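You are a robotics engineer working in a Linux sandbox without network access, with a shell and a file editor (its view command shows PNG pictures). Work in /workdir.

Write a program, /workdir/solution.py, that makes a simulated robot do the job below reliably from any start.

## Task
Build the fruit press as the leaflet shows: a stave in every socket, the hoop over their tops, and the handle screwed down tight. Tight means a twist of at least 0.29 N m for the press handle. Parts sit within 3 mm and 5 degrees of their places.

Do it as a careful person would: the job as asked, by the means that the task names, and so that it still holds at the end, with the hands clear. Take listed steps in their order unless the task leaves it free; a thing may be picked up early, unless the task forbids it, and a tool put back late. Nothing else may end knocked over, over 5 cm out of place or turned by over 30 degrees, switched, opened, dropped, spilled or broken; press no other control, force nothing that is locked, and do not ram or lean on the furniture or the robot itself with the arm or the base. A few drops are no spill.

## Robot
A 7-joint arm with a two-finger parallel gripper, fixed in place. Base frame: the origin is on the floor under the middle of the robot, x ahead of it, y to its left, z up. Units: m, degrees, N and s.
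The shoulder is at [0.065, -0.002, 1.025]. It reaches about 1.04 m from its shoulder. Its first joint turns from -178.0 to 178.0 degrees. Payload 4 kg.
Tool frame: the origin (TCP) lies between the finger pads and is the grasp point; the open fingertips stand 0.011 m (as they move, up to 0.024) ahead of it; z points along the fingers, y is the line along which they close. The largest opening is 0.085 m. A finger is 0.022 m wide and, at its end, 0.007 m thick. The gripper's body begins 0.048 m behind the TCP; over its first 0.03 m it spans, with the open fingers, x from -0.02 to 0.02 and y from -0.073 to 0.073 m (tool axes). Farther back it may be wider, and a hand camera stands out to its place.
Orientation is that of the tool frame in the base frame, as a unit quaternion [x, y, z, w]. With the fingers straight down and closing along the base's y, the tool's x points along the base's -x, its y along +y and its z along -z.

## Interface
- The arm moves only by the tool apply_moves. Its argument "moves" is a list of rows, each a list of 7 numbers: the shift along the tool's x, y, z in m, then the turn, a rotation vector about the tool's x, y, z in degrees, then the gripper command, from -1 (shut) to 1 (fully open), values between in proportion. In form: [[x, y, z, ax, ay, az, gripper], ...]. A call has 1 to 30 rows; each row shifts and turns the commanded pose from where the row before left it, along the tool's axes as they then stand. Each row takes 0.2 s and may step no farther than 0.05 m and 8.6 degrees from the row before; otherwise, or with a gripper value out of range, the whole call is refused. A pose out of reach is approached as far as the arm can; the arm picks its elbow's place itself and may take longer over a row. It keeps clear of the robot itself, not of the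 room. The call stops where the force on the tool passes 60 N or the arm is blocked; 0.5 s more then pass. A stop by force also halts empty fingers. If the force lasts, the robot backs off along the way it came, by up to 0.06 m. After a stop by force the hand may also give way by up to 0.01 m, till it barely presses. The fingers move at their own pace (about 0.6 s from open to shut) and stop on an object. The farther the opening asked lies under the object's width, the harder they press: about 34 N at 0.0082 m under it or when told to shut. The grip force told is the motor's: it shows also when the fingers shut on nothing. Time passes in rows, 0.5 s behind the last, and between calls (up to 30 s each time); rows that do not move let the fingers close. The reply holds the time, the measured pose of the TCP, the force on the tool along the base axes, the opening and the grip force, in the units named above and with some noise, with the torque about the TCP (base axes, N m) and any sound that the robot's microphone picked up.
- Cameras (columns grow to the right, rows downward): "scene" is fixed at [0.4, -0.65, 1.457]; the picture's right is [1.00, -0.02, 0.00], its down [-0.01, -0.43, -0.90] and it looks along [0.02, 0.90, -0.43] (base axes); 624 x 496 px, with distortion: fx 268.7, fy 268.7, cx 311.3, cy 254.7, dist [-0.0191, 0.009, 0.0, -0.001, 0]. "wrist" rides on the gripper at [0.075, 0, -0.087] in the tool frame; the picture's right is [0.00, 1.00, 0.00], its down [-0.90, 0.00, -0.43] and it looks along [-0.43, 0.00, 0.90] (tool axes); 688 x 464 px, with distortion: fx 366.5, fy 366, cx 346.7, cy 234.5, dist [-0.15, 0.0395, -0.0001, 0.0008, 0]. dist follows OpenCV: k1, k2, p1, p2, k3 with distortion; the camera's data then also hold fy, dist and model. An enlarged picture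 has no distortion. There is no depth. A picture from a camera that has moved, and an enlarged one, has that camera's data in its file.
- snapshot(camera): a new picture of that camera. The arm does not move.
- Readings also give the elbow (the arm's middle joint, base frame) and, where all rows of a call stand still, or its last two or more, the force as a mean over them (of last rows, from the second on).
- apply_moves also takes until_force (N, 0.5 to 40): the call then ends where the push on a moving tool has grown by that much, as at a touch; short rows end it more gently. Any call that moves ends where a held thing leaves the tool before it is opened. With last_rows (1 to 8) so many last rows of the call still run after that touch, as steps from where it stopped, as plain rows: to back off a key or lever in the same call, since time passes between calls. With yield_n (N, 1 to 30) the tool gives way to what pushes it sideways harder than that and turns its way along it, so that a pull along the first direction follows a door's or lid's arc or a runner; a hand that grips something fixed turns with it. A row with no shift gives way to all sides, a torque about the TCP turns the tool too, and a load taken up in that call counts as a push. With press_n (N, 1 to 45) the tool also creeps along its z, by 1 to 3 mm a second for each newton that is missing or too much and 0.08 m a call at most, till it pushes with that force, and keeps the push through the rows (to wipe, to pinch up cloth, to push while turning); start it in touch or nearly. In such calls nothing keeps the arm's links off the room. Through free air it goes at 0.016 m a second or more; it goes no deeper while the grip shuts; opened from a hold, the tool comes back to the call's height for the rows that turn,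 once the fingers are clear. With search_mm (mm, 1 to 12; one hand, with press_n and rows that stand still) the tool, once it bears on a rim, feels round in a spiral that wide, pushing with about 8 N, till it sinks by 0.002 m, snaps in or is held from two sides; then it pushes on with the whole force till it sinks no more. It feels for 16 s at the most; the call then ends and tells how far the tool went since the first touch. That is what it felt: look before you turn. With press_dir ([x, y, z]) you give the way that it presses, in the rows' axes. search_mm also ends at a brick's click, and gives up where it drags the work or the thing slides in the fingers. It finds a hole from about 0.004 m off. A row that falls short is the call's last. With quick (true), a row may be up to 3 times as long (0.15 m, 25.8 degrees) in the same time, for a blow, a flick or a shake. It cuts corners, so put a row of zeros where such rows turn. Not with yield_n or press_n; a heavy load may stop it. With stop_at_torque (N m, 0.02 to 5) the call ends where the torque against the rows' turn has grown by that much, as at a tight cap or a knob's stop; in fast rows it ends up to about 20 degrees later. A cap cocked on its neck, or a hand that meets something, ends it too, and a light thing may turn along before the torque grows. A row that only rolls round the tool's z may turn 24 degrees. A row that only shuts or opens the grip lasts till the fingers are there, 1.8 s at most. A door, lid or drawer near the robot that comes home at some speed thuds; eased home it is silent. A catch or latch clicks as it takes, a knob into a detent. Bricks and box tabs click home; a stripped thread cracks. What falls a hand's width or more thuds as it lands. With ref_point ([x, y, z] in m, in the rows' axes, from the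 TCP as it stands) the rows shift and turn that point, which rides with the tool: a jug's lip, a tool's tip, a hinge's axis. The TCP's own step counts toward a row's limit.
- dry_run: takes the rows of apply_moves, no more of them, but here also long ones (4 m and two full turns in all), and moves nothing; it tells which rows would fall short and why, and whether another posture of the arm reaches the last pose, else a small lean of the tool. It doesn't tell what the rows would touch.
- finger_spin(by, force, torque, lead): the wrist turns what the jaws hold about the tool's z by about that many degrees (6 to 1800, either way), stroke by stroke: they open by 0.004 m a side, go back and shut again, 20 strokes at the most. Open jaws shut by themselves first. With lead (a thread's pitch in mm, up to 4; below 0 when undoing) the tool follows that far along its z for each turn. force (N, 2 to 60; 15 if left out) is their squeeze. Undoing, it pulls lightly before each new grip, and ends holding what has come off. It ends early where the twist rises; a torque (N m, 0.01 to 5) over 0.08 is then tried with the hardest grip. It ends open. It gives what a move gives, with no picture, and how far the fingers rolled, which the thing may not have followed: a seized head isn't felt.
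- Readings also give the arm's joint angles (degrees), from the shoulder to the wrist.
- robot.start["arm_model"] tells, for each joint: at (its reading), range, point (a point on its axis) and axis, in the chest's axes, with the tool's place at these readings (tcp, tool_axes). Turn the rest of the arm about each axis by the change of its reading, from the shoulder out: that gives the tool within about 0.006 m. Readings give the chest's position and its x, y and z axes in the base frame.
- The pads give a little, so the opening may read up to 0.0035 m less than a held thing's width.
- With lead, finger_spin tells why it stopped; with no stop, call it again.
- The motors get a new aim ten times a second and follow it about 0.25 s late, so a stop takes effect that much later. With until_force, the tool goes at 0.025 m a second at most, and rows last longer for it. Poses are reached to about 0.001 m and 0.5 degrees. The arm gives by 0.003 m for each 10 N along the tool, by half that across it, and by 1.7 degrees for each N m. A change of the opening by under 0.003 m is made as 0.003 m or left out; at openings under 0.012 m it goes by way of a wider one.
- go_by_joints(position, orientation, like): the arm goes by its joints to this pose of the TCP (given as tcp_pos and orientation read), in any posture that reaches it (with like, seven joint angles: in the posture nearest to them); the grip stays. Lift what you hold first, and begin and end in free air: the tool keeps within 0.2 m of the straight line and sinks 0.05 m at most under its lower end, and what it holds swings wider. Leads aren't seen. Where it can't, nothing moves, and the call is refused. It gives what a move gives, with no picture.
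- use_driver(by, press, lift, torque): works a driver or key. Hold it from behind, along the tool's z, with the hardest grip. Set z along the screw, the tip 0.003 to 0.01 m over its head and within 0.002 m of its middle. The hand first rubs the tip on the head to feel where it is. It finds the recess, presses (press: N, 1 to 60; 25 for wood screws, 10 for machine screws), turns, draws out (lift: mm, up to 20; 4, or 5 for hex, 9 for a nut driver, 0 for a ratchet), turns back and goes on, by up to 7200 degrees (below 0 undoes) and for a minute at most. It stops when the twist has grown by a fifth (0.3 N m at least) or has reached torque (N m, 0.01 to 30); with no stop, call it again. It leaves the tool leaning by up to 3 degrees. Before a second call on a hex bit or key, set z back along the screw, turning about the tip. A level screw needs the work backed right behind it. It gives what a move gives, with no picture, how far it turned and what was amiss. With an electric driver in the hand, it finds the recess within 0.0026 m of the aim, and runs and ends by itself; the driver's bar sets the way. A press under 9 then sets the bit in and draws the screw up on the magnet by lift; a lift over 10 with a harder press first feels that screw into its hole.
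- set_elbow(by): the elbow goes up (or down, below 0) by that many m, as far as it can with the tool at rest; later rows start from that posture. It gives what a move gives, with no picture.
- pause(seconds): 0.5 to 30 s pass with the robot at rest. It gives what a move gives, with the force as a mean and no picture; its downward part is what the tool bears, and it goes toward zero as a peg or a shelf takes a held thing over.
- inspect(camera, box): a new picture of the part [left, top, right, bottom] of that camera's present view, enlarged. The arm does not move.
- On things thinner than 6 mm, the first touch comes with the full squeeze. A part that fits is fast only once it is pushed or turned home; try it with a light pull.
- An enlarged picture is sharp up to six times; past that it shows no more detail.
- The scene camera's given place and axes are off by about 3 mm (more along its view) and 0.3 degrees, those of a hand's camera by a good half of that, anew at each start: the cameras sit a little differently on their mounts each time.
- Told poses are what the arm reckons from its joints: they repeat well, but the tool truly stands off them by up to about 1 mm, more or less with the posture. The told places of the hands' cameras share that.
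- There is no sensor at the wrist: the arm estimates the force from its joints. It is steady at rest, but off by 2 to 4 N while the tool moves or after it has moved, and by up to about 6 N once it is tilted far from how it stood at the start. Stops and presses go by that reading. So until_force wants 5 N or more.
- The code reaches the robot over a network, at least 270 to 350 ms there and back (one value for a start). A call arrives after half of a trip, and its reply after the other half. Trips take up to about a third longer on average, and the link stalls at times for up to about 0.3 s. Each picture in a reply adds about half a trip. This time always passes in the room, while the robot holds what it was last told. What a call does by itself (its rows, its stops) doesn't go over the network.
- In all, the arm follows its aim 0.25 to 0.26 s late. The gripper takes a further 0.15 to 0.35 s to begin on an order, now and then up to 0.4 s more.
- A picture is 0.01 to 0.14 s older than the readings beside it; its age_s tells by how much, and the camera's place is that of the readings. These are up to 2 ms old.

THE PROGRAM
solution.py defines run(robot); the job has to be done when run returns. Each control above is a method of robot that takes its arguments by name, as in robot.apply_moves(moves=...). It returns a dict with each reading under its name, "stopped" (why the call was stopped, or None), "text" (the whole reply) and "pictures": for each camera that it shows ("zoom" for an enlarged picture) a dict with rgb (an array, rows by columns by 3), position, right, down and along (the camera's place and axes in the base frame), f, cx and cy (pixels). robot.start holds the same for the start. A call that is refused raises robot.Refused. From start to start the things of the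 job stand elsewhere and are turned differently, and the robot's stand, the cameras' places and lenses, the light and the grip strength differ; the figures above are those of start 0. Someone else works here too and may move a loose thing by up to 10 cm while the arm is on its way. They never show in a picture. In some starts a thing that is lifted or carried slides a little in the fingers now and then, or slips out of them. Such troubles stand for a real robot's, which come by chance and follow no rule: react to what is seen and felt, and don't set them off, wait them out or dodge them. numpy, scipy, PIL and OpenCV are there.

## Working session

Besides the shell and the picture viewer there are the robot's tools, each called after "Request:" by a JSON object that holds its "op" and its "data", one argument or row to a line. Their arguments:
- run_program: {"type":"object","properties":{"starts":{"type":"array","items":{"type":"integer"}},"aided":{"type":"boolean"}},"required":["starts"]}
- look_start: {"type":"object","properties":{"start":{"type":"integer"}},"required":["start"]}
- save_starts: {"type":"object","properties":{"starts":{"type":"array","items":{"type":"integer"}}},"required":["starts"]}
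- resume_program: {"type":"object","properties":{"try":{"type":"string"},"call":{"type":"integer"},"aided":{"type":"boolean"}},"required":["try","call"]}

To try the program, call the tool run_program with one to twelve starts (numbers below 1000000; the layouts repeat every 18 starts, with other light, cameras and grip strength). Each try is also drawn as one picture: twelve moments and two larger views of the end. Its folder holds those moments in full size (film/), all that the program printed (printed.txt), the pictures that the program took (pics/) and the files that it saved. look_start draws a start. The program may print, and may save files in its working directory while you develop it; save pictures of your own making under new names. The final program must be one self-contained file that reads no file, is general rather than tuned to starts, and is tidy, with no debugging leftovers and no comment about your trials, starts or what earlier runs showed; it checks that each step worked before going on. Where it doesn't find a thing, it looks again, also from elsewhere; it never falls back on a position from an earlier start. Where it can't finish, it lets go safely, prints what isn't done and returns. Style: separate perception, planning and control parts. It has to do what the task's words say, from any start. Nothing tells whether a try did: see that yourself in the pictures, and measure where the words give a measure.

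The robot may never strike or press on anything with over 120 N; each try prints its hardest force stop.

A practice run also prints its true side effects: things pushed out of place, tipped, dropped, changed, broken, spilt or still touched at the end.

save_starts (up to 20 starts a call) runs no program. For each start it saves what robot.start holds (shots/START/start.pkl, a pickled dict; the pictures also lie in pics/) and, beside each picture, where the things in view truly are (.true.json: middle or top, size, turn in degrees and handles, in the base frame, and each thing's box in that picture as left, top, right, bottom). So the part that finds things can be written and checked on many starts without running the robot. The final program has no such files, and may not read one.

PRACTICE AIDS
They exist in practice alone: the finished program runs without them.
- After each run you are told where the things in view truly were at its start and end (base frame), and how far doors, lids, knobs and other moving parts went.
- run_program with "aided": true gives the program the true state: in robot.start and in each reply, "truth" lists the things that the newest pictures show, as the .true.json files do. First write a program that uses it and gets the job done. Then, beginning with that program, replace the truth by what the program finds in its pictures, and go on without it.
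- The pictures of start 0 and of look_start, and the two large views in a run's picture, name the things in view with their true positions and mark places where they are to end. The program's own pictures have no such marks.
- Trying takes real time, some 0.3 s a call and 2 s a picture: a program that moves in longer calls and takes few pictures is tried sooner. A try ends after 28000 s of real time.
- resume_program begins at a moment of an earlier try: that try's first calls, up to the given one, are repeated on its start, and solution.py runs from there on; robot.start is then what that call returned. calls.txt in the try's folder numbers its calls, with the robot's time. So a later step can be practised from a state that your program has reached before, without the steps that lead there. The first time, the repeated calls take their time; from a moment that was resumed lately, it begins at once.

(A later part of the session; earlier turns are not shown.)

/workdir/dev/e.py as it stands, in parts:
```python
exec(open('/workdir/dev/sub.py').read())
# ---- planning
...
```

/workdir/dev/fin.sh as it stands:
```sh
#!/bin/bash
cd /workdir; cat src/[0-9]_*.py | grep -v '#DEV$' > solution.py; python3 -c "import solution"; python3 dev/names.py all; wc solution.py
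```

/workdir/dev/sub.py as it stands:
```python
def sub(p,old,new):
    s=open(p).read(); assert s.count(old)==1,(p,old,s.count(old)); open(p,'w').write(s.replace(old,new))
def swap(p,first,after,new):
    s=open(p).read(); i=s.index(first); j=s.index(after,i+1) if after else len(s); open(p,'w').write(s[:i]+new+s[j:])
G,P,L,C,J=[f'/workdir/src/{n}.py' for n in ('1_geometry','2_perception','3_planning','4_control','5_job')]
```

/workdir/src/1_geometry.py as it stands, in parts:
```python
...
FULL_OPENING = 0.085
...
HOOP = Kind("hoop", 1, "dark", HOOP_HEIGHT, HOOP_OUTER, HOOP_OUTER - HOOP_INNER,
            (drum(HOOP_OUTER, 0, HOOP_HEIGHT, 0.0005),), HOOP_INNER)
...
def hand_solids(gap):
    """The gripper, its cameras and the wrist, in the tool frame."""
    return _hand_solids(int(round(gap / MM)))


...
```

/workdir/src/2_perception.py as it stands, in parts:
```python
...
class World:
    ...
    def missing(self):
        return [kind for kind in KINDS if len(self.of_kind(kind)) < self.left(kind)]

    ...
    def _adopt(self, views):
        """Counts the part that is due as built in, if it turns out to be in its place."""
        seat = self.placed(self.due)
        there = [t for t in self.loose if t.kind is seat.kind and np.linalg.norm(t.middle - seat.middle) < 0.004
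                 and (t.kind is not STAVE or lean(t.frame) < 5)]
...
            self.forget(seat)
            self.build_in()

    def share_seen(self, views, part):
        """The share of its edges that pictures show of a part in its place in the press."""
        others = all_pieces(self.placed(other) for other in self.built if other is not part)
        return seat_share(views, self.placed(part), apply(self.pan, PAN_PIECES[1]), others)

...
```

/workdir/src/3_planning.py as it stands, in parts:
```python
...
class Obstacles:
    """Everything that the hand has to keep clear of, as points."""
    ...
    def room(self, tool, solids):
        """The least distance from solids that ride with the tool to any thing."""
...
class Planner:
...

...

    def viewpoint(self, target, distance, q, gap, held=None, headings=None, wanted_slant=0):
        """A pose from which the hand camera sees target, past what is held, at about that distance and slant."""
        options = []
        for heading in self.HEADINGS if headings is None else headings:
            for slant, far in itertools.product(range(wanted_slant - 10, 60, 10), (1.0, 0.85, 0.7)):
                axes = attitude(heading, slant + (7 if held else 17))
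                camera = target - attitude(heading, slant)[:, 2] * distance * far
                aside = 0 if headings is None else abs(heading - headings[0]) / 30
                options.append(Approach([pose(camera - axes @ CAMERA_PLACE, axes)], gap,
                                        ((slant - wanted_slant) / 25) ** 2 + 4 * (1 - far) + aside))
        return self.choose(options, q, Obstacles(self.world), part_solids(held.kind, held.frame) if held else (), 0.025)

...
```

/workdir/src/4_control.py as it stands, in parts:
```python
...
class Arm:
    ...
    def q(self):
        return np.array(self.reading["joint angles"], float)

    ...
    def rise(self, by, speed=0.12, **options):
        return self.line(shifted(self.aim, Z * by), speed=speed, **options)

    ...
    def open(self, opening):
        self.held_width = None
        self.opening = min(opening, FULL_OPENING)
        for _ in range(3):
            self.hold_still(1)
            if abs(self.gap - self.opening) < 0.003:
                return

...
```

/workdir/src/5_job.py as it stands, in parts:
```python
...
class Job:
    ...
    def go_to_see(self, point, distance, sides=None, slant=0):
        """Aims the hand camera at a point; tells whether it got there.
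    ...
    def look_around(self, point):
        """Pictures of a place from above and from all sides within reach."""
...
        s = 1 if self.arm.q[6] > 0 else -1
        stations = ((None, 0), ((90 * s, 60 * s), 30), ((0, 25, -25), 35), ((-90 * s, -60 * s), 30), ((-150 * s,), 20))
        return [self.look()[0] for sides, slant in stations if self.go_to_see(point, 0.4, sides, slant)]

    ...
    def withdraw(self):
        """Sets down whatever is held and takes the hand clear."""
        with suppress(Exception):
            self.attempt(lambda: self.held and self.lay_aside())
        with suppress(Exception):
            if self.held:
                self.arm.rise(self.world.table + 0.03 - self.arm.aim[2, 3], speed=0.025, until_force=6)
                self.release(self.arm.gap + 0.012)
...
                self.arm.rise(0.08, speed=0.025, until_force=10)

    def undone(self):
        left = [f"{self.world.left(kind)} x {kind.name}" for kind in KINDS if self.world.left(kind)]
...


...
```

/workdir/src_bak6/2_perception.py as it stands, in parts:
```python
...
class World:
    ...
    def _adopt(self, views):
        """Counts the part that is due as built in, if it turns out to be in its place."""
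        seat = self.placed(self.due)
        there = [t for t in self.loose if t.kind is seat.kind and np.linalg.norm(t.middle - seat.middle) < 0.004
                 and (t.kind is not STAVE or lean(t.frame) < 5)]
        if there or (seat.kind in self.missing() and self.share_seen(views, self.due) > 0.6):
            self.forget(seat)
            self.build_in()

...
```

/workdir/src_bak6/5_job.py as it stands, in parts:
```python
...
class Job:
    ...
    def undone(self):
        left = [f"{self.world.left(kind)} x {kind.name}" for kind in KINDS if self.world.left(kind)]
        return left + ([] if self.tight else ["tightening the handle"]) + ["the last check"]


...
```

```bash
cd /workdir; cp -r src src_bak6; cat > dev/ed.py <<'EOF'
exec(open('/workdir/dev/sub.py').read())
sub(J,'''        s = 1 if self.arm.q[6] > 0 else -1
        stations = ((None, 0),''','''        if self.held is None and self.arm.opening < FULL_OPENING:
            self.go_to_see(point, 0.4)
            if self.planner.is_clear(self.arm.aim, FULL_OPENING):
                self.arm.open(FULL_OPENING)
        s = 1 if self.arm.q[6] > 0 else -1
        stations = ((None, 0),''')
sub(L,'''    def viewpoint(self, target''','''    def is_clear(self, tool, opening):
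        """Whether the hand is well clear of all things at a pose and with an opening."""
        return Obstacles(self.world).room(tool, hand_solids(opening)) > 0.015

    def viewpoint(self, target''')
sub(P,'''        if there or (seat.kind in self.missing() and self.share_seen(views, self.due) > 0.6):''',
'''        enough = 0.72 if seat.kind is HOOP else 0.6
        if there or (seat.kind in self.missing() and self.share_seen(views, self.due) > enough):''')
sub(J,'''            self.arm.rise(0.08, speed=0.025, until_force=10)

''','''            if not self.planner.is_clear(self.arm.aim, self.arm.gap) or self.arm.aim[2, 3] < self.world.table + 0.15:
                self.arm.rise(0.08, speed=0.025, until_force=10)

''')
sub(J,'''        return left + ([] if self.tight else ["tightening the handle"]) + ["the last check"]''',
'''        return ["the closing check"] if self.tight else left + ["tightening the handle"]''')
EOF
python3 dev/ed.py; bash dev/fin.sh; sed -n 1,330p src/1_geometry.py
```

```text
longest line 123
  2359  14003 116291 solution.py
"""Builds the fruit press in the leaflet's order: plate, blocks, staves, hoop, collar, handle.

The file has five parts: geometry (the kit's and the hand's shapes), perception, planning,
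control, and the job itself. Lengths are in m, angles in degrees, poses are 4 x 4 matrices.
"""
import itertools
from contextlib import suppress
from dataclasses import dataclass
from functools import lru_cache

import cv2
import numpy as np
from scipy.ndimage import gaussian_filter1d, map_coordinates
from scipy.spatial.transform import Rotation

# =====================================================================================
# Geometry
# =====================================================================================

MM = 0.001
X, Y, Z = np.eye(3)

STAVE_WIDTH, STAVE_THICK, STAVE_LENGTH = 0.022, 0.012, 0.125
SOCKETS, SOCKET_CIRCLE, SOCKET_WIDTH, SOCKET_THICK = 12, 0.064, 0.0227, 0.0127
PAN_LEGS, PAN_FLOOR, PAN_RADIUS = 0.030, 0.040, 0.099
RING_TOP, RING_RADIUS = 0.058, 0.0753
RIM_TOP, RIM_INNER = 0.054, 0.0949
SPINDLE_TOP, SPINDLE_RADIUS, THREAD_PITCH, THREAD_LENGTH = 0.207, 0.006, 0.002, 0.008
PLATE_HEIGHT, BLOCK_HEIGHT, COLLAR_HEIGHT, HANDLE_HEIGHT = 0.030, 0.036, 0.012, 0.024
HOOP_OUTER, HOOP_INNER, HOOP_HEIGHT, HOOP_LIP = 0.075, 0.052, 0.020, 0.0075
HOOP_SEAT = PAN_FLOOR + STAVE_LENGTH - 0.016
HANDLE_SEAT = PAN_FLOOR + PLATE_HEIGHT + 3 * BLOCK_HEIGHT + COLLAR_HEIGHT
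PLATE_HUB_RADIUS = 0.020
LEAFLET_WIDTH, LEAFLET_DEPTH, LEAFLET_HEIGHT = 0.42, 0.17, 0.265
PAD_HALF_WIDTH = 0.011
FULL_OPENING = 0.085
CAMERA_PLACE = np.array([0.075, 0.0, -0.0875])


def unit(v):
    v = np.asarray(v, float)
    return v / np.maximum(np.linalg.norm(v, axis=-1, keepdims=True), 1e-12)


def wrap(angle, period=360.0):
    return (angle + period / 2) % period - period / 2


def bearing(v):
    return float(np.degrees(np.arctan2(v[1], v[0])))


def direction(angle):
    a = np.radians(angle)
    return np.stack([np.cos(a), np.sin(a), np.zeros_like(a)], -1)


def turn(vector):
    """Rotation matrix of a rotation vector in degrees."""
    return cv2.Rodrigues(np.radians(np.asarray(vector, float)))[0]


def turn_vector(rotation):
    return Rotation.from_matrix(rotation).as_rotvec(degrees=True)


def pose(place=(0, 0, 0), rotation=np.eye(3)):
    out = np.eye(4)
    out[:3, :3], out[:3, 3] = rotation, place
    return out


def inverse(frame):
    return pose(-frame[:3, :3].T @ frame[:3, 3], frame[:3, :3].T)


def apply(frame, points):
    return np.asarray(points) @ frame[:3, :3].T + frame[:3, 3]


def shifted(frame, by):
    return pose(frame[:3, 3] + by, frame[:3, :3])


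def turned_about(point, vector):
    """The motion that turns space by a rotation vector about a point."""
    rotation = turn(vector)
    return pose(point - rotation @ point, rotation)


def rigid(frame):
    """The nearest pose with square axes."""
    u, _, vt = np.linalg.svd(frame[:3, :3])
    return pose(frame[:3, 3], u @ vt)


def between(a, b, count):
    """Evenly spaced poses from a (left out) to b."""
    shift, spin = b[:3, 3] - a[:3, 3], turn_vector(a[:3, :3].T @ b[:3, :3])
    return [pose(a[:3, 3] + shift * s, a[:3, :3] @ turn(spin * s)) for s in np.linspace(0, 1, count + 1)[1:]]


def difference(a, b):
    """How far two poses differ; a degree counts about as a millimetre."""
    return float(np.linalg.norm((a - b)[:3] * [0.04, 0.04, 0.04, 1]))


def apart(a, b):
    """Level distance between two poses."""
    return float(np.linalg.norm(a[:2, 3] - b[:2, 3]))


def lean(frame):
    """Angle between a pose's z and the vertical."""
    return float(np.degrees(np.arccos(np.clip(frame[2, 2], -1, 1))))


def attitude(heading, tilt=0.0):
    """Tool axes with the camera toward heading and the fingers raised by tilt toward it."""
    return turn(Z * heading) @ turn(-Y * tilt) @ np.diag([1.0, -1.0, -1.0])


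def circle(radius, height, count=48):
    return direction(np.arange(count) * 360 / count) * radius + Z * height


def drum(radius, low, high, bevel=0.001, at=0.0):
    rings = [(radius - bevel, low), (radius, low + bevel), (radius, high - bevel), (radius - bevel, high)]
    return np.vstack([circle(r, z) for r, z in rings]) + X * at


def corners(low, high):
    return np.array(list(itertools.product(*zip(low, high))), float)


@dataclass(frozen=True, eq=False)
class Kind:
    """A kind of part, made of convex pieces. Its origin is the middle of its foot; built in, its z points up."""
    name: str
    count: int
    colour: str
    height: float
    radius: float
    grip_width: float
    pieces: tuple
    bore: float = 0.0

    @property
    def middle(self):
        return Z * self.height / 2

    @property
    def rests(self):
        """The rotations with which it stands firm and ready for use; a stave may also lie."""
        ways = [0 * X, 180 * X, 90 * X, 270 * X, 90 * Y, 270 * Y]
        return [turn(way) for way in ways[:{"stave": 6, "block": 2, "collar": 2}.get(self.name, 1)]]


STAVE = Kind("stave", SOCKETS, "wood", STAVE_LENGTH, 0.0125, STAVE_WIDTH, (np.vstack([
    corners((-0.011, -0.006, 0.003), (0.011, 0.006, STAVE_LENGTH - 0.003)),
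    corners((-0.0095, -0.0045, 0.0), (0.0095, 0.0045, STAVE_LENGTH))]),))
PLATE = Kind("plate", 1, "wood", PLATE_HEIGHT, 0.051, 0.040, (drum(0.051, 0, 0.014),), 0.0068)
BLOCK = Kind("block", 3, "wood", BLOCK_HEIGHT, 0.025, 0.050, (drum(0.025, 0, BLOCK_HEIGHT, 0.002),), 0.0068)
COLLAR = Kind("collar", 1, "wood", COLLAR_HEIGHT, 0.016, 0.032, (drum(0.016, 0, COLLAR_HEIGHT),), 0.0067)
HOOP = Kind("hoop", 1, "dark", HOOP_HEIGHT, HOOP_OUTER, HOOP_OUTER - HOOP_INNER,
            (drum(HOOP_OUTER, 0, HOOP_HEIGHT, 0.0005),), HOOP_INNER)
HANDLE = Kind("handle", 1, "red", HANDLE_HEIGHT, 0.0575, 0.032, (
    drum(0.016, 0, HANDLE_HEIGHT), corners((-0.048, -0.007, 0.008), (0.048, 0.007, 0.020)),
    drum(0.0095, 0.008, 0.026, 0.002, -0.048), drum(0.0095, 0.008, 0.026, 0.002, 0.048)), 0.0065)
KINDS = (PLATE, BLOCK, STAVE, HOOP, COLLAR, HANDLE)
HOOP_SECTORS = tuple(np.array([direction(a + b) * r + Z * z for b in (0, 15) for r, z in (
    (HOOP_INNER, HOOP_LIP), (HOOP_INNER, HOOP_HEIGHT), (HOOP_OUTER, 0), (HOOP_OUTER, HOOP_HEIGHT))])
    for a in range(0, 360, 15))
PAN_PIECES = (drum(PAN_RADIUS, 0.0, RING_TOP), drum(SPINDLE_RADIUS, PAN_FLOOR, SPINDLE_TOP))


def socket_pose(index):
    """Where a stave stands, in the pan's frame; the pan's x points away from its spout."""
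    angle = (index + 0.5) * 360 / SOCKETS
    return pose(direction(angle) * SOCKET_CIRCLE + Z * PAN_FLOOR, turn(Z * (angle + 90)))


def fingertip(gap):
    """How far the fingertips stand ahead of the TCP; they swing on links as they close."""
    return float(np.sqrt(0.05715 ** 2 - (gap / 2 - 0.005) ** 2) - 0.0326)


@dataclass(frozen=True, eq=False)
class Solid:
    """A box, or a cylinder about its z, and the extra room that it is to be given."""
    frame: np.ndarray
    half: np.ndarray
    round: bool = False
    margin: float = 0.0

    @staticmethod
    def between(low, high, **more):
        low, high = np.array(low) * MM, np.array(high) * MM
        return Solid(pose((low + high) / 2), abs(high - low) / 2, **more)

    def vertices(self):
        if self.round:
            return apply(self.frame, np.vstack([circle(self.half[0], s * self.half[2], 16) for s in (-1, 1)]))
        return apply(self.frame, corners(-self.half, self.half))

    def distance(self, points):
        local = abs((points - self.frame[:3, 3]) @ self.frame[:3, :3])
        if self.round:
            out = np.stack([np.hypot(local[:, 0], local[:, 1]), local[:, 2]], -1) - self.half[1:]
        else:
            out = local - self.half
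        return np.linalg.norm(np.maximum(out, 0), axis=-1) + np.minimum(out.max(-1), 0) - self.margin


@lru_cache(maxsize=None)
def _hand_solids(gap_mm):
    g, tip = gap_mm / 2, fingertip(gap_mm * MM) / MM
    solids = []
    for s in (-1, 1):
        solids += [Solid.between((-11, s * g, tip - 6), (11, s * (g + 7), tip)),
                   Solid.between((-11, s * g, tip - 38), (11, s * (g + 12), tip - 6)),
                   Solid.between((-14, s * g, tip - 50), (14, s * (g + 26), tip - 34)),
                   Solid.between((-19, s * g / 2, tip - 66), (19, s * min(g + 39.5, 73), tip - 48))]
    span = 58 + 0.36 * g
    return tuple(solids + [
        Solid.between((-20, -span, -94), (20, span, -42)),
        Solid.between((-39, -39, -130), (39, 39, -92), round=True, margin=0.003),
        Solid.between((-47, -47, -310), (47, 47, -130), round=True, margin=0.005),
        Solid(pose((0.0715, 0, -0.090), turn(-Y * 25.5)), np.array([0.0105, 0.022, 0.0115]), margin=0.005),
        Solid.between((30, -9, -116), (62, 9, -92), margin=0.003),
        Solid.between((-51, -18, -109), (-28, 18, -75), margin=0.004),
        Solid.between((30, -48, -153), (72, 48, -124), margin=0.005)])


def hand_solids(gap):
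    """The gripper, its cameras and the wrist, in the tool frame."""
    return _hand_solids(int(round(gap / MM)))


def hand_in_sight(gap):
    """The convex pieces of the gripper that its own camera sees, in the tool frame."""
    g, tip = gap / 2 / MM, fingertip(gap) / MM
    finger = [corners((-11, g, tip - 38), (11, g + 7.5, tip)),
              np.vstack([corners((-8, g + 6, tip - 10), (8, g + 10, tip - 8)),
                         corners((-8, g + 6, tip - 38), (8, g + 15, tip - 26))]),
              np.vstack([corners((-14, g + 3, tip - 46), (17, g + 15, tip - 38)),
                         corners((-14, 12, -70), (19.5, 20, -60))]),
              np.vstack([corners((-12, g + 10, tip - 52), (12, g + 31, tip - 42)),
                         corners((-12, 40, -75), (12, 56 + 0.4 * g, -65))])]
    return [corners((-17, -40, -70), (17, 40, -51)) * MM] + [p * [1, s, 1] * MM for p in finger for s in (-1, 1)]


def part_solids(kind, frame):
    """A part's pieces as solids, with the part at the given pose."""
    solids = []
    for piece in kind.pieces:
        low, high = piece.min(0), piece.max(0)
        solids.append(Solid(frame @ pose((low + high) / 2), (high - low) / 2, round=len(piece) > 16))
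    return tuple(solids)


@lru_cache(maxsize=None)
def skin(kind):
    """Points about 6 mm apart on a part's surface; with no kind, on the pan's."""
    def tube(inner, outer, low, high):
        rings = [(r, z) for r in spaced(inner, outer) for z in (low, high)]
        rings += [(outer, z) for z in spaced(low, high)[1:-1]]
        return [circle(r, z, max(1, int(r / MM))) for r, z in rings]

    def spaced(low, high):
        return np.linspace(low, high, 2 + int((high - low) / 0.0065))

    if kind is None:
        return np.vstack(tube(0.09, PAN_RADIUS, PAN_LEGS, RIM_TOP) + tube(0.055, RING_RADIUS, RING_TOP, RING_TOP)
                         + tube(0, SPINDLE_RADIUS, PAN_FLOOR, SPINDLE_TOP)
                         + [circle(PAN_RADIUS, 0.012, 90), corners((-0.123, -0.005, 0.02), (-0.11, 0.005, 0.042))])
    if kind in (STAVE, HANDLE):
        low, high = np.vstack(kind.pieces).min(0), np.vstack(kind.pieces).max(0)
        return np.array(list(itertools.product(*map(spaced, low, high))))
    if kind is PLATE:
        return np.vstack(tube(0.02, kind.radius, 0, 0.014) + tube(kind.bore, 0.02, 0.014, kind.height))
    return np.vstack(tube(kind.bore, kind.radius, 0, kind.height))


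@dataclass(eq=False)
class Thing:
    """A part at a pose. Of two sightings the one with the lower doubt is kept."""
    kind: Kind
    frame: np.ndarray
    doubt: float = 0.0

    @property
    def middle(self):
        return apply(self.frame, self.kind.middle)

    def pieces(self):
        """Convex pieces that together fill the part."""
        return [apply(self.frame, piece) for piece in (HOOP_SECTORS if self.kind is HOOP else self.kind.pieces)]

    def flipped(self):
        """The same part with its other end called its foot."""
        return Thing(self.kind, self.frame @ turned_about(self.kind.middle, X * 180), self.doubt)

    def right_way_up(self):
        return self.flipped() if len(self.kind.rests) > 1 and self.frame[2, 2] < 0 else self


def all_pieces(things):
    return [piece for thing in things for piece in thing.pieces()]


def resting(kind, rotation, middle, table):
    """The pose of a part that lies on the table with its middle over the given point."""
    frame = pose(middle - rotation @ kind.middle, rotation)
    return shifted(frame, Z * (table - min(apply(frame, piece)[:, 2].min() for piece in kind.pieces)))


def settled(thing, table):
    """A part's pose if it settled on the table, on the nearest of its rests."""
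    kind, rotation = thing.kind, thing.frame[:3, :3]
    up = max((rotation @ rest[2] for rest in kind.rests), key=lambda v: v[2])
    level = turn(unit(np.cross(up, Z) + X * 1e-9) * np.degrees(np.arccos(np.clip(up[2], -1, 1))))
    return resting(kind, level @ rotation, thing.middle, table)


def askew(thing, table):
    """Whether a part is propped up on something or has fallen over."""
    return abs(apply(settled(thing, table) - thing.frame, np.vstack(thing.kind.pieces))[:, 2]).max() > 0.007
```

```bash
cd /workdir; bash dev/fin.sh; grep -n "DEV\|log(\|show(\|mark(\|SPOIL\|open('" solution.py | head
```

```text
longest line 123
  2359  14003 116291 solution.py
393:            light = np.log((r + g + b) / 3 + 8)
395:                              "light": light * 0.3, "dark": np.log(np.maximum(r, g) + 8) * -0.3,
```

Request:
{"op": "run_program", "data": {
  "starts": [57,59,65,67,69,70,54,55,56,58,63,66]
}}

```text
start 57: the program ran to its end; ended at 1416 s after 661 calls; force stops 0; side effects: none; picture: runs/028_start57/film.png
truly, at the start (base frame, m): fruit press pan middle [0.631, 0.01, 0.843], turned -88.0 degrees; pressing plate middle [0.585, -0.184, 0.755], turned 95.0 degrees; pressing block middle [0.468, -0.395, 0.758], turned 59.0 degrees; pressing block middle [0.43, -0.149, 0.758], turned 144.0 degrees; pressing block middle [0.438, -0.234, 0.758], turned 143.0 degrees; thrust collar middle [0.435, -0.317, 0.746], turned 11.0 degrees; oak stave middle [0.49, 0.174, 0.746], turned -117.0 degrees; oak stave middle [0.475, 0.238, 0.746], turned -90.0 degrees; oak stave middle [0.493, 0.287, 0.746], turned -88.0 degrees; oak stave middle [0.483, 0.343, 0.746], turned -82.0 degrees; oak stave middle [0.478, 0.402, 0.746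], turned -87.0 degrees; oak stave middle [0.464, 0.474, 0.746], turned -95.0 degrees; oak stave middle [0.687, 0.163, 0.746], turned -74.0 degrees; oak stave middle [0.639, 0.243, 0.746], turned -96.0 degrees; oak stave middle [0.641, 0.295, 0.746], turned -98.0 degrees; oak stave middle [0.638, 0.344, 0.746], turned -92.0 degrees
truly, at the end (base frame, m): fruit press pan middle [0.631, 0.01, 0.843], turned -88.0 degrees; pressing plate middle [0.643, 0.011, 0.795], turned 148.0 degrees; pressing block middle [0.642, 0.009, 0.9], turned 98.0 degrees; pressing block middle [0.643, 0.01, 0.864], turned -156.0 degrees; thrust collar middle [0.643, 0.011, 0.924], turned 56.0 degrees; oak stave middle [0.69, -0.033, 0.842], turned -133.0 degrees; oak stave middle [0.704, 0.029, 0.842], turned 107.0 degrees; oak stave middle [0.687, 0.057, 0.842], turned 137.0 degrees; oak stave middle [0.597, 0.054, 0.842], turned 47.0 degrees; oak stave middle [0.625, 0.072, 0.842], turned 17.0 degrees; oak stave middle [0.662, -0.051, 0.842], turned 16.0 degrees; oak stave middle [0.599, -0.036, 0.842], turned 137.0 degrees; oak stave middle [0.582, -0.008, 0.842], turned 107.0 degrees; oak stave middle [0.628, -0.051, 0.842], turned -13.0 degrees; basket hoop middle [0.644, 0.011, 0.898], turned -1.0 degrees; press handle middle [0.643, 0.01, 0.944], turned -112.0 degrees
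The press is built and its handle is tight.

start 59: the program ran to its end; ended at 1328 s after 607 calls; force stops 0; side effects: none; picture: runs/028_start59/film.png
truly, at the start (base frame, m): fruit press pan middle [0.634, -0.198, 0.843], turned 90.0 degrees; pressing plate middle [0.729, -0.426, 0.755], turned -92.0 degrees; pressing block middle [0.544, -0.418, 0.758], turned -91.0 degrees; pressing block middle [0.522, -0.682, 0.758], turned -143.0 degrees; pressing block middle [0.6, -0.563, 0.758], turned 176.0 degrees; thrust collar middle [0.583, -0.502, 0.746], turned 94.0 degrees; oak stave middle [0.53, -0.062, 0.746], turned -98.0 degrees; oak stave middle [0.522, -0.001, 0.746], turned -89.0 degrees; oak stave middle [0.51, 0.041, 0.746], turned -89.0 degrees; oak stave middle [0.494, 0.091, 0.746], turned -83.0 degrees; oak stave middle [0.522, 0.153, 0.746], turned -94.0 degrees; oak stave middle [0.617, 0.267, 0.746], turned -114.0 degrees; oak stave middle [0.707, -0.068, 0.746], turned -86.0 degrees; oak stave middle [0.721, -0.023, 0.746], turned -93.0 degrees; oak stave middle [0.678, 0.045, 0.746], turned -83.0 degrees; oak stave middle [0.696, 0.09, 0.746], turned -89.0 degrees
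truly, at the end (base frame, m): fruit press pan middle [0.634, -0.198, 0.843], turned 90.0 degrees; pressing plate middle [0.622, -0.199, 0.795], turned -48.0 degrees; pressing block middle [0.622, -0.199, 0.9], turned -38.0 degrees; pressing block middle [0.622, -0.199, 0.864], turned -139.0 degrees; thrust collar middle [0.623, -0.199, 0.924], turned 60.0 degrees; oak stave middle [0.606, -0.261, 0.842], turned 165.0 degrees; oak stave middle [0.684, -0.215, 0.842], turned 75.0 degrees; oak stave middle [0.684, -0.182, 0.842], turned -75.0 degrees; oak stave middle [0.668, -0.153, 0.842], turned 135.0 degrees; oak stave middle [0.605, -0.137, 0.842], turned -165.0 degrees; oak stave middle [0.639, -0.137, 0.842], turned -15.0 degrees; oak stave middle [0.577, -0.244, 0.842], turned 135.0 degrees; oak stave middle [0.561, -0.216, 0.842], turned 105.0 degrees; oak stave middle [0.561, -0.182, 0.842], turned 76.0 degrees; oak stave middle [0.577, -0.154, 0.842], turned 46.0 degrees; oak stave middle [0.639, -0.261, 0.842], turned -165.0 degrees
The press is built and its handle is tight.

start 65: the program ran to its end; ended at 1309 s after 617 calls; force stops 0; side effects: none; picture: runs/028_start65/film.png
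truly, at the start (base frame, m): fruit press pan middle [0.418, 0.487, 0.843], turned -46.0 degrees; pressing plate middle [0.562, 0.333, 0.755], turned -168.0 degrees; pressing block middle [0.445, 0.259, 0.758], turned -87.0 degrees; pressing block middle [0.345, 0.33, 0.758], turned 151.0 degrees; pressing block middle [0.669, 0.033, 0.758], turned -90.0 degrees; thrust collar middle [0.508, 0.222, 0.746], turned 41.0 degrees; oak stave middle [0.215, 0.487, 0.746], turned -53.0 degrees; oak stave middle [0.175, 0.514, 0.746], turned -45.0 degrees; oak stave middle [0.127, 0.536, 0.746], turned -35.0 degrees; oak stave middle [0.101, 0.599, 0.746], turned -49.0 degrees; oak stave middle [0.045, 0.618, 0.746], turned -43.0 degrees; oak stave middle [0.0, 0.686, 0.746], turned -82.0 degrees; oak stave middle [0.36, 0.632, 0.746], turned -47.0 degrees; oak stave middle [0.332, 0.668, 0.746], turned -41.0 degrees; oak stave middle [0.283, 0.688, 0.746], turned -46.0 degrees; oak stave middle [0.226, 0.711, 0.746], turned -42.0 degrees
truly, at the end (base frame, m): fruit press pan middle [0.418, 0.487, 0.843], turned -46.0 degrees; pressing plate middle [0.427, 0.497, 0.795], turned -155.0 degrees; pressing block middle [0.427, 0.497, 0.864], turned 115.0 degrees; pressing block middle [0.427, 0.496, 0.9], turned -32.0 degrees; thrust collar middle [0.427, 0.497, 0.924], turned 72.0 degrees; oak stave middle [0.482, 0.463, 0.842], turned 59.0 degrees; oak stave middle [0.483, 0.527, 0.842], turned -61.0 degrees; oak stave middle [0.46, 0.551, 0.842], turned -31.0 degrees; oak stave middle [0.458, 0.44, 0.842], turned 29.0 degrees; oak stave middle [0.363, 0.497, 0.842], turned -91.0 degrees; oak stave middle [0.425, 0.432, 0.842], turned -1.0 degrees; oak stave middle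 [0.372, 0.529, 0.842], turned -121.0 degrees; oak stave middle [0.395, 0.552, 0.842], turned -151.0 degrees; oak stave middle [0.49, 0.494, 0.842], turned 89.0 degrees; oak stave middle [0.428, 0.56, 0.842], turned -1.0 degrees; oak stave middle [0.371, 0.465, 0.842], turned 119.0 degrees
The press is built and its handle is tight.

start 67: the program ran to its end; ended at 1225 s after 593 calls; force stops 0; side effects: none; picture: runs/028_start67/film.png
truly, at the start (base frame, m): fruit press pan middle [0.663, -0.002, 0.843], turned -88.0 degrees; pressing plate middle [0.734, -0.199, 0.755], turned -76.0 degrees; pressing block middle [0.487, -0.256, 0.758], turned 106.0 degrees; pressing block middle [0.62, -0.471, 0.758], turned 137.0 degrees; pressing block middle [0.613, -0.239, 0.758], turned 127.0 degrees; thrust collar middle [0.521, -0.351, 0.746], turned -20.0 degrees; oak stave middle [0.513, 0.149, 0.746], turned -89.0 degrees; oak stave middle [0.522, 0.194, 0.746], turned -87.0 degrees; oak stave middle [0.499, 0.245, 0.746], turned -90.0 degrees; oak stave middle [0.525, 0.293, 0.746], turned -92.0 degrees; oak stave middle [0.492, 0.35, 0.746], turned -88.0 degrees; oak stave middle [0.531, 0.43, 0.746], turned -123.0 degrees; oak stave middle [0.677, 0.135, 0.746], turned -96.0 degrees; oak stave middle [0.668, 0.184, 0.746], turned -88.0 degrees; oak stave middle [0.664, 0.248, 0.746], turned -92.0 degrees; oak stave middle [0.812, 0.241, 0.746], turned -100.0 degrees
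truly, at the end (base frame, m): fruit press pan middle [0.663, -0.002, 0.843], turned -88.0 degrees; pressing plate middle [0.676, -0.001, 0.795], turned -49.0 degrees; pressing block middle [0.674, -0.002, 0.864], turned 111.0 degrees; pressing block middle [0.675, -0.001, 0.9], turned -160.0 degrees; thrust collar middle [0.676, -0.003, 0.924], turned 12.0 degrees; oak stave middle [0.657, 0.059, 0.842], turned -163.0 degrees; oak stave middle [0.629, 0.042, 0.842], turned -134.0 degrees; oak stave middle [0.661, -0.064, 0.842], turned -13.0 degrees; oak stave middle [0.631, -0.048, 0.842], turned -43.0 degrees; oak stave middle [0.613, 0.013, 0.842], turned 77.0 degrees; oak stave middle [0.693, -0.063, 0.842], turned -163.0 degrees; oak stave middle [0.72, 0.045, 0.842], turned 137.0 degrees; oak stave middle [0.722, -0.046, 0.842], turned -133.0 degrees; oak stave middle [0.737, 0.016, 0.842], turned 107.0 degrees; oak stave middle [0.614, -0.021, 0.842], turned 107.0 degrees; basket hoop middle [0.676, -0.003, 0.898], turned -95.0 degrees
The press is built and its handle is tight.

start 69: the program ran to its end; ended at 1355 s after 625 calls; force stops 0; side effects: none; picture: runs/028_start69/film.png
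truly, at the start (base frame, m): fruit press pan middle [0.41, 0.413, 0.843], turned -44.0 degrees; pressing plate middle [0.657, 0.333, 0.755], turned 143.0 degrees; pressing block middle [0.44, 0.186, 0.758], turned 116.0 degrees; pressing block middle [0.578, 0.063, 0.758], turned -59.0 degrees; pressing block middle [0.678, 0.165, 0.758], turned 149.0 degrees; thrust collar middle [0.503, 0.154, 0.746], turned -78.0 degrees; oak stave middle [0.239, 0.436, 0.746], turned -48.0 degrees; oak stave middle [0.194, 0.469, 0.746], turned -38.0 degrees; oak stave middle [0.165, 0.506, 0.746], turned -43.0 degrees; oak stave middle [0.114, 0.532, 0.746], turned -47.0 degrees; oak stave middle [0.078, 0.551, 0.746], turned -45.0 degrees; oak stave middle [0.057, 0.701, 0.746], turned -44.0 degrees; oak stave middle [0.356, 0.554, 0.746], turned -42.0 degrees; oak stave middle [0.314, 0.59, 0.746], turned -40.0 degrees; oak stave middle [0.267, 0.613, 0.746], turned -46.0 degrees; oak stave middle [0.215, 0.635, 0.746], turned -40.0 degrees
truly, at the end (base frame, m): fruit press pan middle [0.41, 0.412, 0.843], turned -44.0 degrees; pressing plate middle [0.419, 0.421, 0.795], turned -173.0 degrees; pressing block middle [0.419, 0.42, 0.9], turned -14.0 degrees; pressing block middle [0.418, 0.421, 0.864], turned -169.0 degrees; thrust collar middle [0.418, 0.421, 0.924], turned -52.0 degrees; oak stave middle [0.45, 0.477, 0.842], turned 151.0 degrees; oak stave middle [0.451, 0.366, 0.842], turned -149.0 degrees; oak stave middle [0.419, 0.357, 0.842], turned 1.0 degrees; oak stave middle [0.363, 0.388, 0.842], turned 121.0 degrees; oak stave middle [0.355, 0.42, 0.842], turned 91.0 degrees; oak stave middle [0.363, 0.452, 0.842], turned -119.0 degrees; oak stave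 middle [0.474, 0.389, 0.842], turned -119.0 degrees; oak stave middle [0.483, 0.421, 0.842], turned 91.0 degrees; oak stave middle [0.474, 0.453, 0.842], turned 121.0 degrees; oak stave middle [0.418, 0.485, 0.842], turned -179.0 degrees; oak stave middle [0.386, 0.476, 0.842], turned -149.0 degrees
The press is built and its handle is tight.

start 70: the program ran to its end; ended at 1317 s after 618 calls; force stops 0; side effects: none; picture: runs/028_start70/film.png
truly, at the start (base frame, m): fruit press pan middle [0.644, 0.019, 0.843], turned -87.0 degrees; pressing plate middle [0.682, -0.202, 0.755], turned 99.0 degrees; pressing block middle [0.472, 0.112, 0.758], turned 35.0 degrees; pressing block middle [0.494, -0.415, 0.758], turned -80.0 degrees; pressing block middle [0.555, -0.325, 0.758], turned 131.0 degrees; thrust collar middle [0.538, -0.211, 0.746], turned 110.0 degrees; oak stave middle [0.535, 0.184, 0.746], turned -89.0 degrees; oak stave middle [0.534, 0.241, 0.746], turned -94.0 degrees; oak stave middle [0.508, 0.303, 0.746], turned -88.0 degrees; oak stave middle [0.528, 0.35, 0.746], turned -85.0 degrees; oak stave middle [0.494, 0.4, 0.746], turned -90.0 degrees; oak stave middle [0.508, 0.459, 0.746], turned -106.0 degrees; oak stave middle [0.709, 0.16, 0.746], turned -82.0 degrees; oak stave middle [0.687, 0.238, 0.746], turned -91.0 degrees; oak stave middle [0.713, 0.295, 0.746], turned -88.0 degrees; oak stave middle [0.719, 0.345, 0.746], turned -91.0 degrees
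truly, at the end (base frame, m): fruit press pan middle [0.644, 0.019, 0.843], turned -87.0 degrees; pressing plate middle [0.655, 0.019, 0.795], turned 101.0 degrees; pressing block middle [0.655, 0.019, 0.828], turned -8.0 degrees; pressing block middle [0.655, 0.02, 0.9], turned -20.0 degrees; pressing block middle [0.655, 0.019, 0.864], turned 180.0 degrees; thrust collar middle [0.655, 0.02, 0.924], turned 141.0 degrees; oak stave middle [0.703, -0.024, 0.842], turned 48.0 degrees; oak stave middle [0.593, 0.032, 0.842], turned -102.0 degrees; oak stave middle [0.608, 0.062, 0.842], turned -132.0 degrees; oak stave middle [0.612, -0.028, 0.842], turned -42.0 degrees; oak stave middle [0.595, 0.0, 0.842], turned 108.0 degrees; oak stave middle [0.636, 0.08, 0.842], turned 18.0 degrees; oak stave middle [0.675, -0.042, 0.842], turned -162.0 degrees; oak stave middle [0.716, 0.039, 0.842], turned 108.0 degrees; oak stave middle [0.698, 0.067, 0.842], turned -42.0 degrees; oak stave middle [0.669, 0.082, 0.842], turned -12.0 degrees
The press is built and its handle is tight.

start 54: the program ran to its end; ended at 1457 s after 673 calls; force stops 0; side effects: none; picture: runs/028_start54/film.png
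truly, at the start (base frame, m): fruit press pan middle [0.612, 0.333, 0.843], turned 48.0 degrees; pressing plate middle [0.769, 0.22, 0.755], turned -46.0 degrees; pressing block middle [0.586, 0.124, 0.758], turned 15.0 degrees; pressing block middle [0.646, 0.038, 0.758], turned 32.0 degrees; pressing block middle [0.684, 0.168, 0.758], turned 115.0 degrees; thrust collar middle [0.378, 0.278, 0.746], turned -49.0 degrees; oak stave middle [0.418, 0.396, 0.746], turned -48.0 degrees; oak stave middle [0.331, 0.376, 0.746], turned -43.0 degrees; oak stave middle [0.282, 0.477, 0.746], turned -50.0 degrees; oak stave middle [0.216, 0.479, 0.746], turned -41.0 degrees; oak stave middle [0.214, 0.55, 0.746], turned -39.0 degrees; oak stave middle [0.168, 0.69, 0.746], turned -57.0 degrees; oak stave middle [0.507, 0.541, 0.746], turned -27.0 degrees; oak stave middle [0.422, 0.556, 0.746], turned -48.0 degrees; oak stave middle [0.399, 0.606, 0.746], turned -49.0 degrees; oak stave middle [0.352, 0.62, 0.746], turned -44.0 degrees
truly, at the end (base frame, m): fruit press pan middle [0.612, 0.333, 0.843], turned 48.0 degrees; pressing plate middle [0.604, 0.341, 0.795], turned 33.0 degrees; pressing block middle [0.602, 0.34, 0.864], turned 18.0 degrees; pressing block middle [0.603, 0.341, 0.9], turned 81.0 degrees; thrust collar middle [0.604, 0.341, 0.924], turned -62.0 degrees; oak stave middle [0.545, 0.369, 0.842], turned 63.0 degrees; oak stave middle [0.539, 0.336, 0.842], turned 94.0 degrees; oak stave middle [0.599, 0.405, 0.842], turned -177.0 degrees; oak stave middle [0.656, 0.376, 0.842], turned 123.0 degrees; oak stave middle [0.667, 0.344, 0.842], turned 93.0 degrees; oak stave middle [0.607, 0.277, 0.842], turned 3.0 degrees; oak stave middle [0.574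, 0.283, 0.842], turned 153.0 degrees; oak stave middle [0.632, 0.398, 0.842], turned 153.0 degrees; oak stave middle [0.638, 0.287, 0.842], turned 33.0 degrees; oak stave middle [0.66, 0.312, 0.842], turned -117.0 degrees; oak stave middle [0.567, 0.394, 0.842], turned 33.0 degrees
The press is built and its handle is tight.

start 55: the program ran to its end; ended at 1715 s after 760 calls; force stops 0; side effects: none; picture: runs/028_start55/film.png
truly, at the start (base frame, m): fruit press pan middle [0.525, 0.324, 0.843], turned -47.0 degrees; pressing plate middle [0.704, 0.23, 0.755], turned -53.0 degrees; pressing block middle [0.623, 0.079, 0.758], turned 71.0 degrees; pressing block middle [0.602, 0.171, 0.758], turned 115.0 degrees; pressing block middle [0.763, -0.1, 0.758], turned 70.0 degrees; thrust collar middle [0.564, 0.026, 0.746], turned -23.0 degrees; oak stave middle [0.306, 0.345, 0.746], turned -45.0 degrees; oak stave middle [0.293, 0.407, 0.746], turned -31.0 degrees; oak stave middle [0.243, 0.449, 0.746], turned -54.0 degrees; oak stave middle [0.186, 0.475, 0.746], turned -48.0 degrees; oak stave middle [0.153, 0.511, 0.746], turned -45.0 degrees; oak stave middle [0.134, 0.66, 0.746], turned -40.0 degrees; oak stave middle [0.458, 0.501, 0.746], turned -61.0 degrees; oak stave middle [0.408, 0.539, 0.746], turned -38.0 degrees; oak stave middle [0.369, 0.571, 0.746], turned -44.0 degrees; oak stave middle [0.364, 0.647, 0.746], turned -40.0 degrees
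truly, at the end (base frame, m): fruit press pan middle [0.525, 0.324, 0.843], turned -47.0 degrees; pressing plate middle [0.535, 0.332, 0.795], turned -66.0 degrees; pressing block middle [0.535, 0.333, 0.864], turned 112.0 degrees; pressing block middle [0.534, 0.332, 0.9], turned 150.0 degrees; thrust collar middle [0.535, 0.333, 0.924], turned 10.0 degrees; oak stave middle [0.48, 0.366, 0.842], turned -122.0 degrees; oak stave middle [0.5, 0.278, 0.842], turned 148.0 degrees; oak stave middle [0.569, 0.387, 0.842], turned 148.0 degrees; oak stave middle [0.532, 0.268, 0.842], turned 178.0 degrees; oak stave middle [0.478, 0.302, 0.842], turned -62.0 degrees; oak stave middle [0.471, 0.335, 0.842], turned -92.0 degrees; oak stave middle [0.588, 0.298, 0.842], turned -122.0 degrees; oak stave middle [0.598, 0.33, 0.842], turned 88.0 degrees; oak stave middle [0.591, 0.362, 0.842], turned 118.0 degrees; oak stave middle [0.504, 0.389, 0.842], turned -152.0 degrees; oak stave middle [0.537, 0.396, 0.842], turned -2.0 degrees
The press is built and its handle is tight.

start 56: the program ran to its end; ended at 1306 s after 608 calls; force stops 0; side effects: none; picture: runs/028_start56/film.png
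truly, at the start (base frame, m): fruit press pan middle [0.581, 0.014, 0.843], turned -88.0 degrees; pressing plate middle [0.495, -0.181, 0.755], turned 37.0 degrees; pressing block middle [0.505, -0.378, 0.758], turned 158.0 degrees; pressing block middle [0.398, -0.355, 0.758], turned -87.0 degrees; pressing block middle [0.365, -0.242, 0.758], turned -136.0 degrees; thrust collar middle [0.467, -0.286, 0.746], turned -100.0 degrees; oak stave middle [0.424, 0.181, 0.746], turned -86.0 degrees; oak stave middle [0.439, 0.235, 0.746], turned -82.0 degrees; oak stave middle [0.404, 0.301, 0.746], turned -90.0 degrees; oak stave middle [0.448, 0.354, 0.746], turned -93.0 degrees; oak stave middle [0.435, 0.402, 0.746], turned -95.0 degrees; oak stave middle [0.523, 0.522, 0.746], turned -100.0 degrees; oak stave middle [0.612, 0.167, 0.746], turned -89.0 degrees; oak stave middle [0.583, 0.227, 0.746], turned -83.0 degrees; oak stave middle [0.582, 0.276, 0.746], turned -92.0 degrees; oak stave middle [0.653, 0.326, 0.746], turned -84.0 degrees
truly, at the end (base frame, m): fruit press pan middle [0.581, 0.014, 0.843], turned -88.0 degrees; pressing plate middle [0.593, 0.016, 0.795], turned 41.0 degrees; pressing block middle [0.593, 0.015, 0.9], turned -58.0 degrees; pressing block middle [0.593, 0.015, 0.864], turned -63.0 degrees; thrust collar middle [0.593, 0.016, 0.924], turned -51.0 degrees; oak stave middle [0.546, 0.058, 0.842], turned 47.0 degrees; oak stave middle [0.579, -0.047, 0.842], turned -13.0 degrees; oak stave middle [0.654, 0.034, 0.842], turned 107.0 degrees; oak stave middle [0.532, -0.005, 0.842], turned 107.0 degrees; oak stave middle [0.53, 0.028, 0.842], turned -103.0 degrees; oak stave middle [0.573, 0.076, 0.842], turned 17.0 degrees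; oak stave middle [0.549, -0.032, 0.842], turned -43.0 degrees; oak stave middle [0.612, -0.046, 0.842], turned 17.0 degrees; oak stave middle [0.64, -0.029, 0.842], turned 47.0 degrees; oak stave middle [0.656, 0.0, 0.842], turned 77.0 degrees; oak stave middle [0.636, 0.062, 0.842], turned -43.0 degrees
The press is built and its handle is tight.

start 58: the program ran to its end; ended at 1720 s after 791 calls; force stops 0; side effects: none; picture: runs/028_start58/film.png
truly, at the start (base frame, m): fruit press pan middle [0.614, 0.024, 0.843], turned -90.0 degrees; pressing plate middle [0.637, -0.193, 0.755], turned -103.0 degrees; pressing block middle [0.464, -0.169, 0.758], turned -100.0 degrees; pressing block middle [0.539, -0.347, 0.758], turned 173.0 degrees; pressing block middle [0.625, -0.352, 0.758], turned 137.0 degrees; thrust collar middle [0.456, -0.252, 0.746], turned -62.0 degrees; oak stave middle [0.486, 0.178, 0.746], turned -90.0 degrees; oak stave middle [0.455, 0.232, 0.746], turned -95.0 degrees; oak stave middle [0.473, 0.282, 0.746], turned -93.0 degrees; oak stave middle [0.458, 0.339, 0.746], turned -94.0 degrees; oak stave middle [0.449, 0.398, 0.746], turned -91.0 degrees; oak stave middle [0.535, 0.508, 0.746], turned -71.0 degrees; oak stave middle [0.671, 0.163, 0.746], turned -98.0 degrees; oak stave middle [0.662, 0.239, 0.746], turned -95.0 degrees; oak stave middle [0.628, 0.294, 0.746], turned -94.0 degrees; oak stave middle [0.617, 0.347, 0.746], turned -93.0 degrees
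truly, at the end (base frame, m): fruit press pan middle [0.614, 0.024, 0.843], turned -90.0 degrees; pressing plate middle [0.627, 0.024, 0.795], turned -75.0 degrees; pressing block middle [0.626, 0.023, 0.828], turned -116.0 degrees; pressing block middle [0.626, 0.024, 0.864], turned -161.0 degrees; pressing block middle [0.627, 0.025, 0.9], turned -96.0 degrees; thrust collar middle [0.627, 0.024, 0.924], turned -22.0 degrees; oak stave middle [0.643, 0.086, 0.842], turned 165.0 degrees; oak stave middle [0.672, 0.069, 0.842], turned 135.0 degrees; oak stave middle [0.688, 0.04, 0.842], turned -75.0 degrees; oak stave middle [0.609, -0.037, 0.842], turned -15.0 degrees; oak stave middle [0.581, -0.021, 0.842], turned 135.0 degrees; oak stave middle [0.61, 0.086, 0.842], turned 15.0 degrees; oak stave middle [0.642, -0.038, 0.842], turned 15.0 degrees; oak stave middle [0.672, -0.021, 0.842], turned 45.0 degrees; oak stave middle [0.688, 0.007, 0.842], turned 75.0 degrees; oak stave middle [0.581, 0.07, 0.842], turned -135.0 degrees
The press is built and its handle is tight.

start 63: the program ran to its end; ended at 1457 s after 689 calls; force stops 0; side effects: none; picture: runs/028_start63/film.png
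truly, at the start (base frame, m): fruit press pan middle [0.488, 0.324, 0.843], turned -52.0 degrees; pressing plate middle [0.675, 0.221, 0.755], turned -40.0 degrees; pressing block middle [0.51, 0.111, 0.758], turned 17.0 degrees; pressing block middle [0.652, 0.064, 0.758], turned -32.0 degrees; pressing block middle [0.727, 0.008, 0.758], turned 32.0 degrees; thrust collar middle [0.719, 0.103, 0.746], turned -96.0 degrees; oak stave middle [0.261, 0.323, 0.746], turned -42.0 degrees; oak stave middle [0.232, 0.362, 0.746], turned -40.0 degrees; oak stave middle [0.194, 0.403, 0.746], turned -42.0 degrees; oak stave middle [0.171, 0.445, 0.746], turned -42.0 degrees; oak stave middle [0.112, 0.465, 0.746], turned -46.0 degrees; oak stave middle [0.065, 0.515, 0.746], turned -73.0 degrees; oak stave middle [0.385, 0.437, 0.746], turned -36.0 degrees; oak stave middle [0.398, 0.532, 0.746], turned -40.0 degrees; oak stave middle [0.323, 0.533, 0.746], turned -50.0 degrees; oak stave middle [0.28, 0.571, 0.746], turned -46.0 degrees
truly, at the end (base frame, m): fruit press pan middle [0.489, 0.324, 0.843], turned -52.0 degrees; pressing plate middle [0.498, 0.331, 0.795], turned -2.0 degrees; pressing block middle [0.498, 0.332, 0.864], turned -11.0 degrees; pressing block middle [0.499, 0.331, 0.9], turned 71.0 degrees; thrust collar middle [0.499, 0.332, 0.924], turned -68.0 degrees; oak stave middle [0.447, 0.37, 0.842], turned -127.0 degrees; oak stave middle [0.435, 0.34, 0.842], turned -97.0 degrees; oak stave middle [0.523, 0.273, 0.842], turned -157.0 degrees; oak stave middle [0.49, 0.268, 0.842], turned 173.0 degrees; oak stave middle [0.537, 0.383, 0.842], turned -37.0 degrees; oak stave middle [0.557, 0.356, 0.842], turned -67.0 degrees; oak stave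 middle [0.506, 0.395, 0.842], turned -7.0 degrees; oak stave middle [0.562, 0.323, 0.842], turned 83.0 degrees; oak stave middle [0.549, 0.293, 0.842], turned 53.0 degrees; oak stave middle [0.46, 0.281, 0.842], turned 143.0 degrees; oak stave middle [0.439, 0.307, 0.842], turned 113.0 degrees
The press is built and its handle is tight.

start 66: the program ran to its end; ended at 1449 s after 638 calls; force stops 0; side effects: none; picture: runs/028_start66/film.png
truly, at the start (base frame, m): fruit press pan middle [0.507, 0.442, 0.843], turned -45.0 degrees; pressing plate middle [0.715, 0.373, 0.755], turned -56.0 degrees; pressing block middle [0.401, 0.236, 0.758], turned 165.0 degrees; pressing block middle [0.674, 0.141, 0.758], turned 126.0 degrees; pressing block middle [0.794, 0.004, 0.758], turned -33.0 degrees; thrust collar middle [0.549, 0.226, 0.746], turned 37.0 degrees; oak stave middle [0.301, 0.432, 0.746], turned -52.0 degrees; oak stave middle [0.277, 0.481, 0.746], turned -46.0 degrees; oak stave middle [0.245, 0.515, 0.746], turned -51.0 degrees; oak stave middle [0.199, 0.544, 0.746], turned -50.0 degrees; oak stave middle [0.145, 0.563, 0.746], turned -46.0 degrees; oak stave middle [0.117, 0.599, 0.746], turned -51.0 degrees; oak stave middle [0.426, 0.556, 0.746], turned -50.0 degrees; oak stave middle [0.39, 0.594, 0.746], turned -43.0 degrees; oak stave middle [0.351, 0.638, 0.746], turned -45.0 degrees; oak stave middle [0.314, 0.675, 0.746], turned -43.0 degrees
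truly, at the end (base frame, m): fruit press pan middle [0.507, 0.442, 0.843], turned -45.0 degrees; pressing plate middle [0.515, 0.451, 0.795], turned -24.0 degrees; pressing block middle [0.515, 0.451, 0.828], turned 135.0 degrees; pressing block middle [0.515, 0.45, 0.864], turned 155.0 degrees; pressing block middle [0.515, 0.45, 0.9], turned 35.0 degrees; thrust collar middle [0.515, 0.45, 0.924], turned 56.0 degrees; oak stave middle [0.483, 0.505, 0.842], turned -149.0 degrees; oak stave middle [0.515, 0.514, 0.842], turned -180.0 degrees; oak stave middle [0.548, 0.395, 0.842], turned 30.0 degrees; oak stave middle [0.516, 0.387, 0.842], turned 1.0 degrees; oak stave middle [0.452, 0.45, 0.842], turned 90.0 degrees; oak stave middle [0.46, 0.482, 0.842], turned 60.0 degrees; oak stave middle [0.579, 0.451, 0.842], turned 90.0 degrees; oak stave middle [0.571, 0.483, 0.842], turned 121.0 degrees; oak stave middle [0.571, 0.419, 0.842], turned -120.0 degrees; oak stave middle [0.547, 0.506, 0.842], turned 150.0 degrees
The press is built and its handle is tight.
```

```bash
cd /workdir; cp solution.py final_v1.py; ls runs/028_start57 runs/028_start57/film; ls runs/028_start57/pics | tail -5; cat dev/mont.py; tail -8 runs/028_start57/calls.txt | cut -c1-300
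```

```text
runs/028_start57:
calls.txt
film
film.png
pics
printed.txt
solution.py

runs/028_start57/film:
00_0s.png
01_38s.png
02_101s.png
03_161s.png
04_231s.png
05_329s.png
06_507s.png
07_704s.png
08_871s.png
09_1024s.png
10_1267s.png
11_1416s.png
705_wrist.png
715_wrist.json
715_wrist.png
719_wrist.json
719_wrist.png
import sys,cv2,numpy as np
out=sys.argv[1]; cols=int(sys.argv[2]); H=int(sys.argv[3])
ims=[]
for f in sys.argv[4:]:
    im=cv2.imread(f); s=H/im.shape[0]; im=cv2.resize(im,(int(im.shape[1]*s),H),interpolation=cv2.INTER_AREA if s<1 else cv2.INTER_CUBIC)
    cv2.putText(im,'/'.join(f.split('/')[-2:])[-34:-4],(3,14),0,0.45,(0,255,255),1); ims.append(im)
rows=[np.hstack(ims[i:i+cols]) for i in range(0,len(ims),cols)]
W=max(r.shape[1] for r in rows)
cv2.imwrite('/workdir/pics/'+out+'.png',np.vstack([np.pad(r,((0,0),(0,W-r.shape[1]),(0,0))) for r in rows]))
650 1402.9 s apply_moves
651 1404.4 s apply_moves
652 1405.8 s apply_moves
653 1406.2 s snapshot
654 1407.8 s apply_moves
655 1411.8 s go_by_joints
656 1415.6 s go_by_joints
657 1415.9 s snapshot
```

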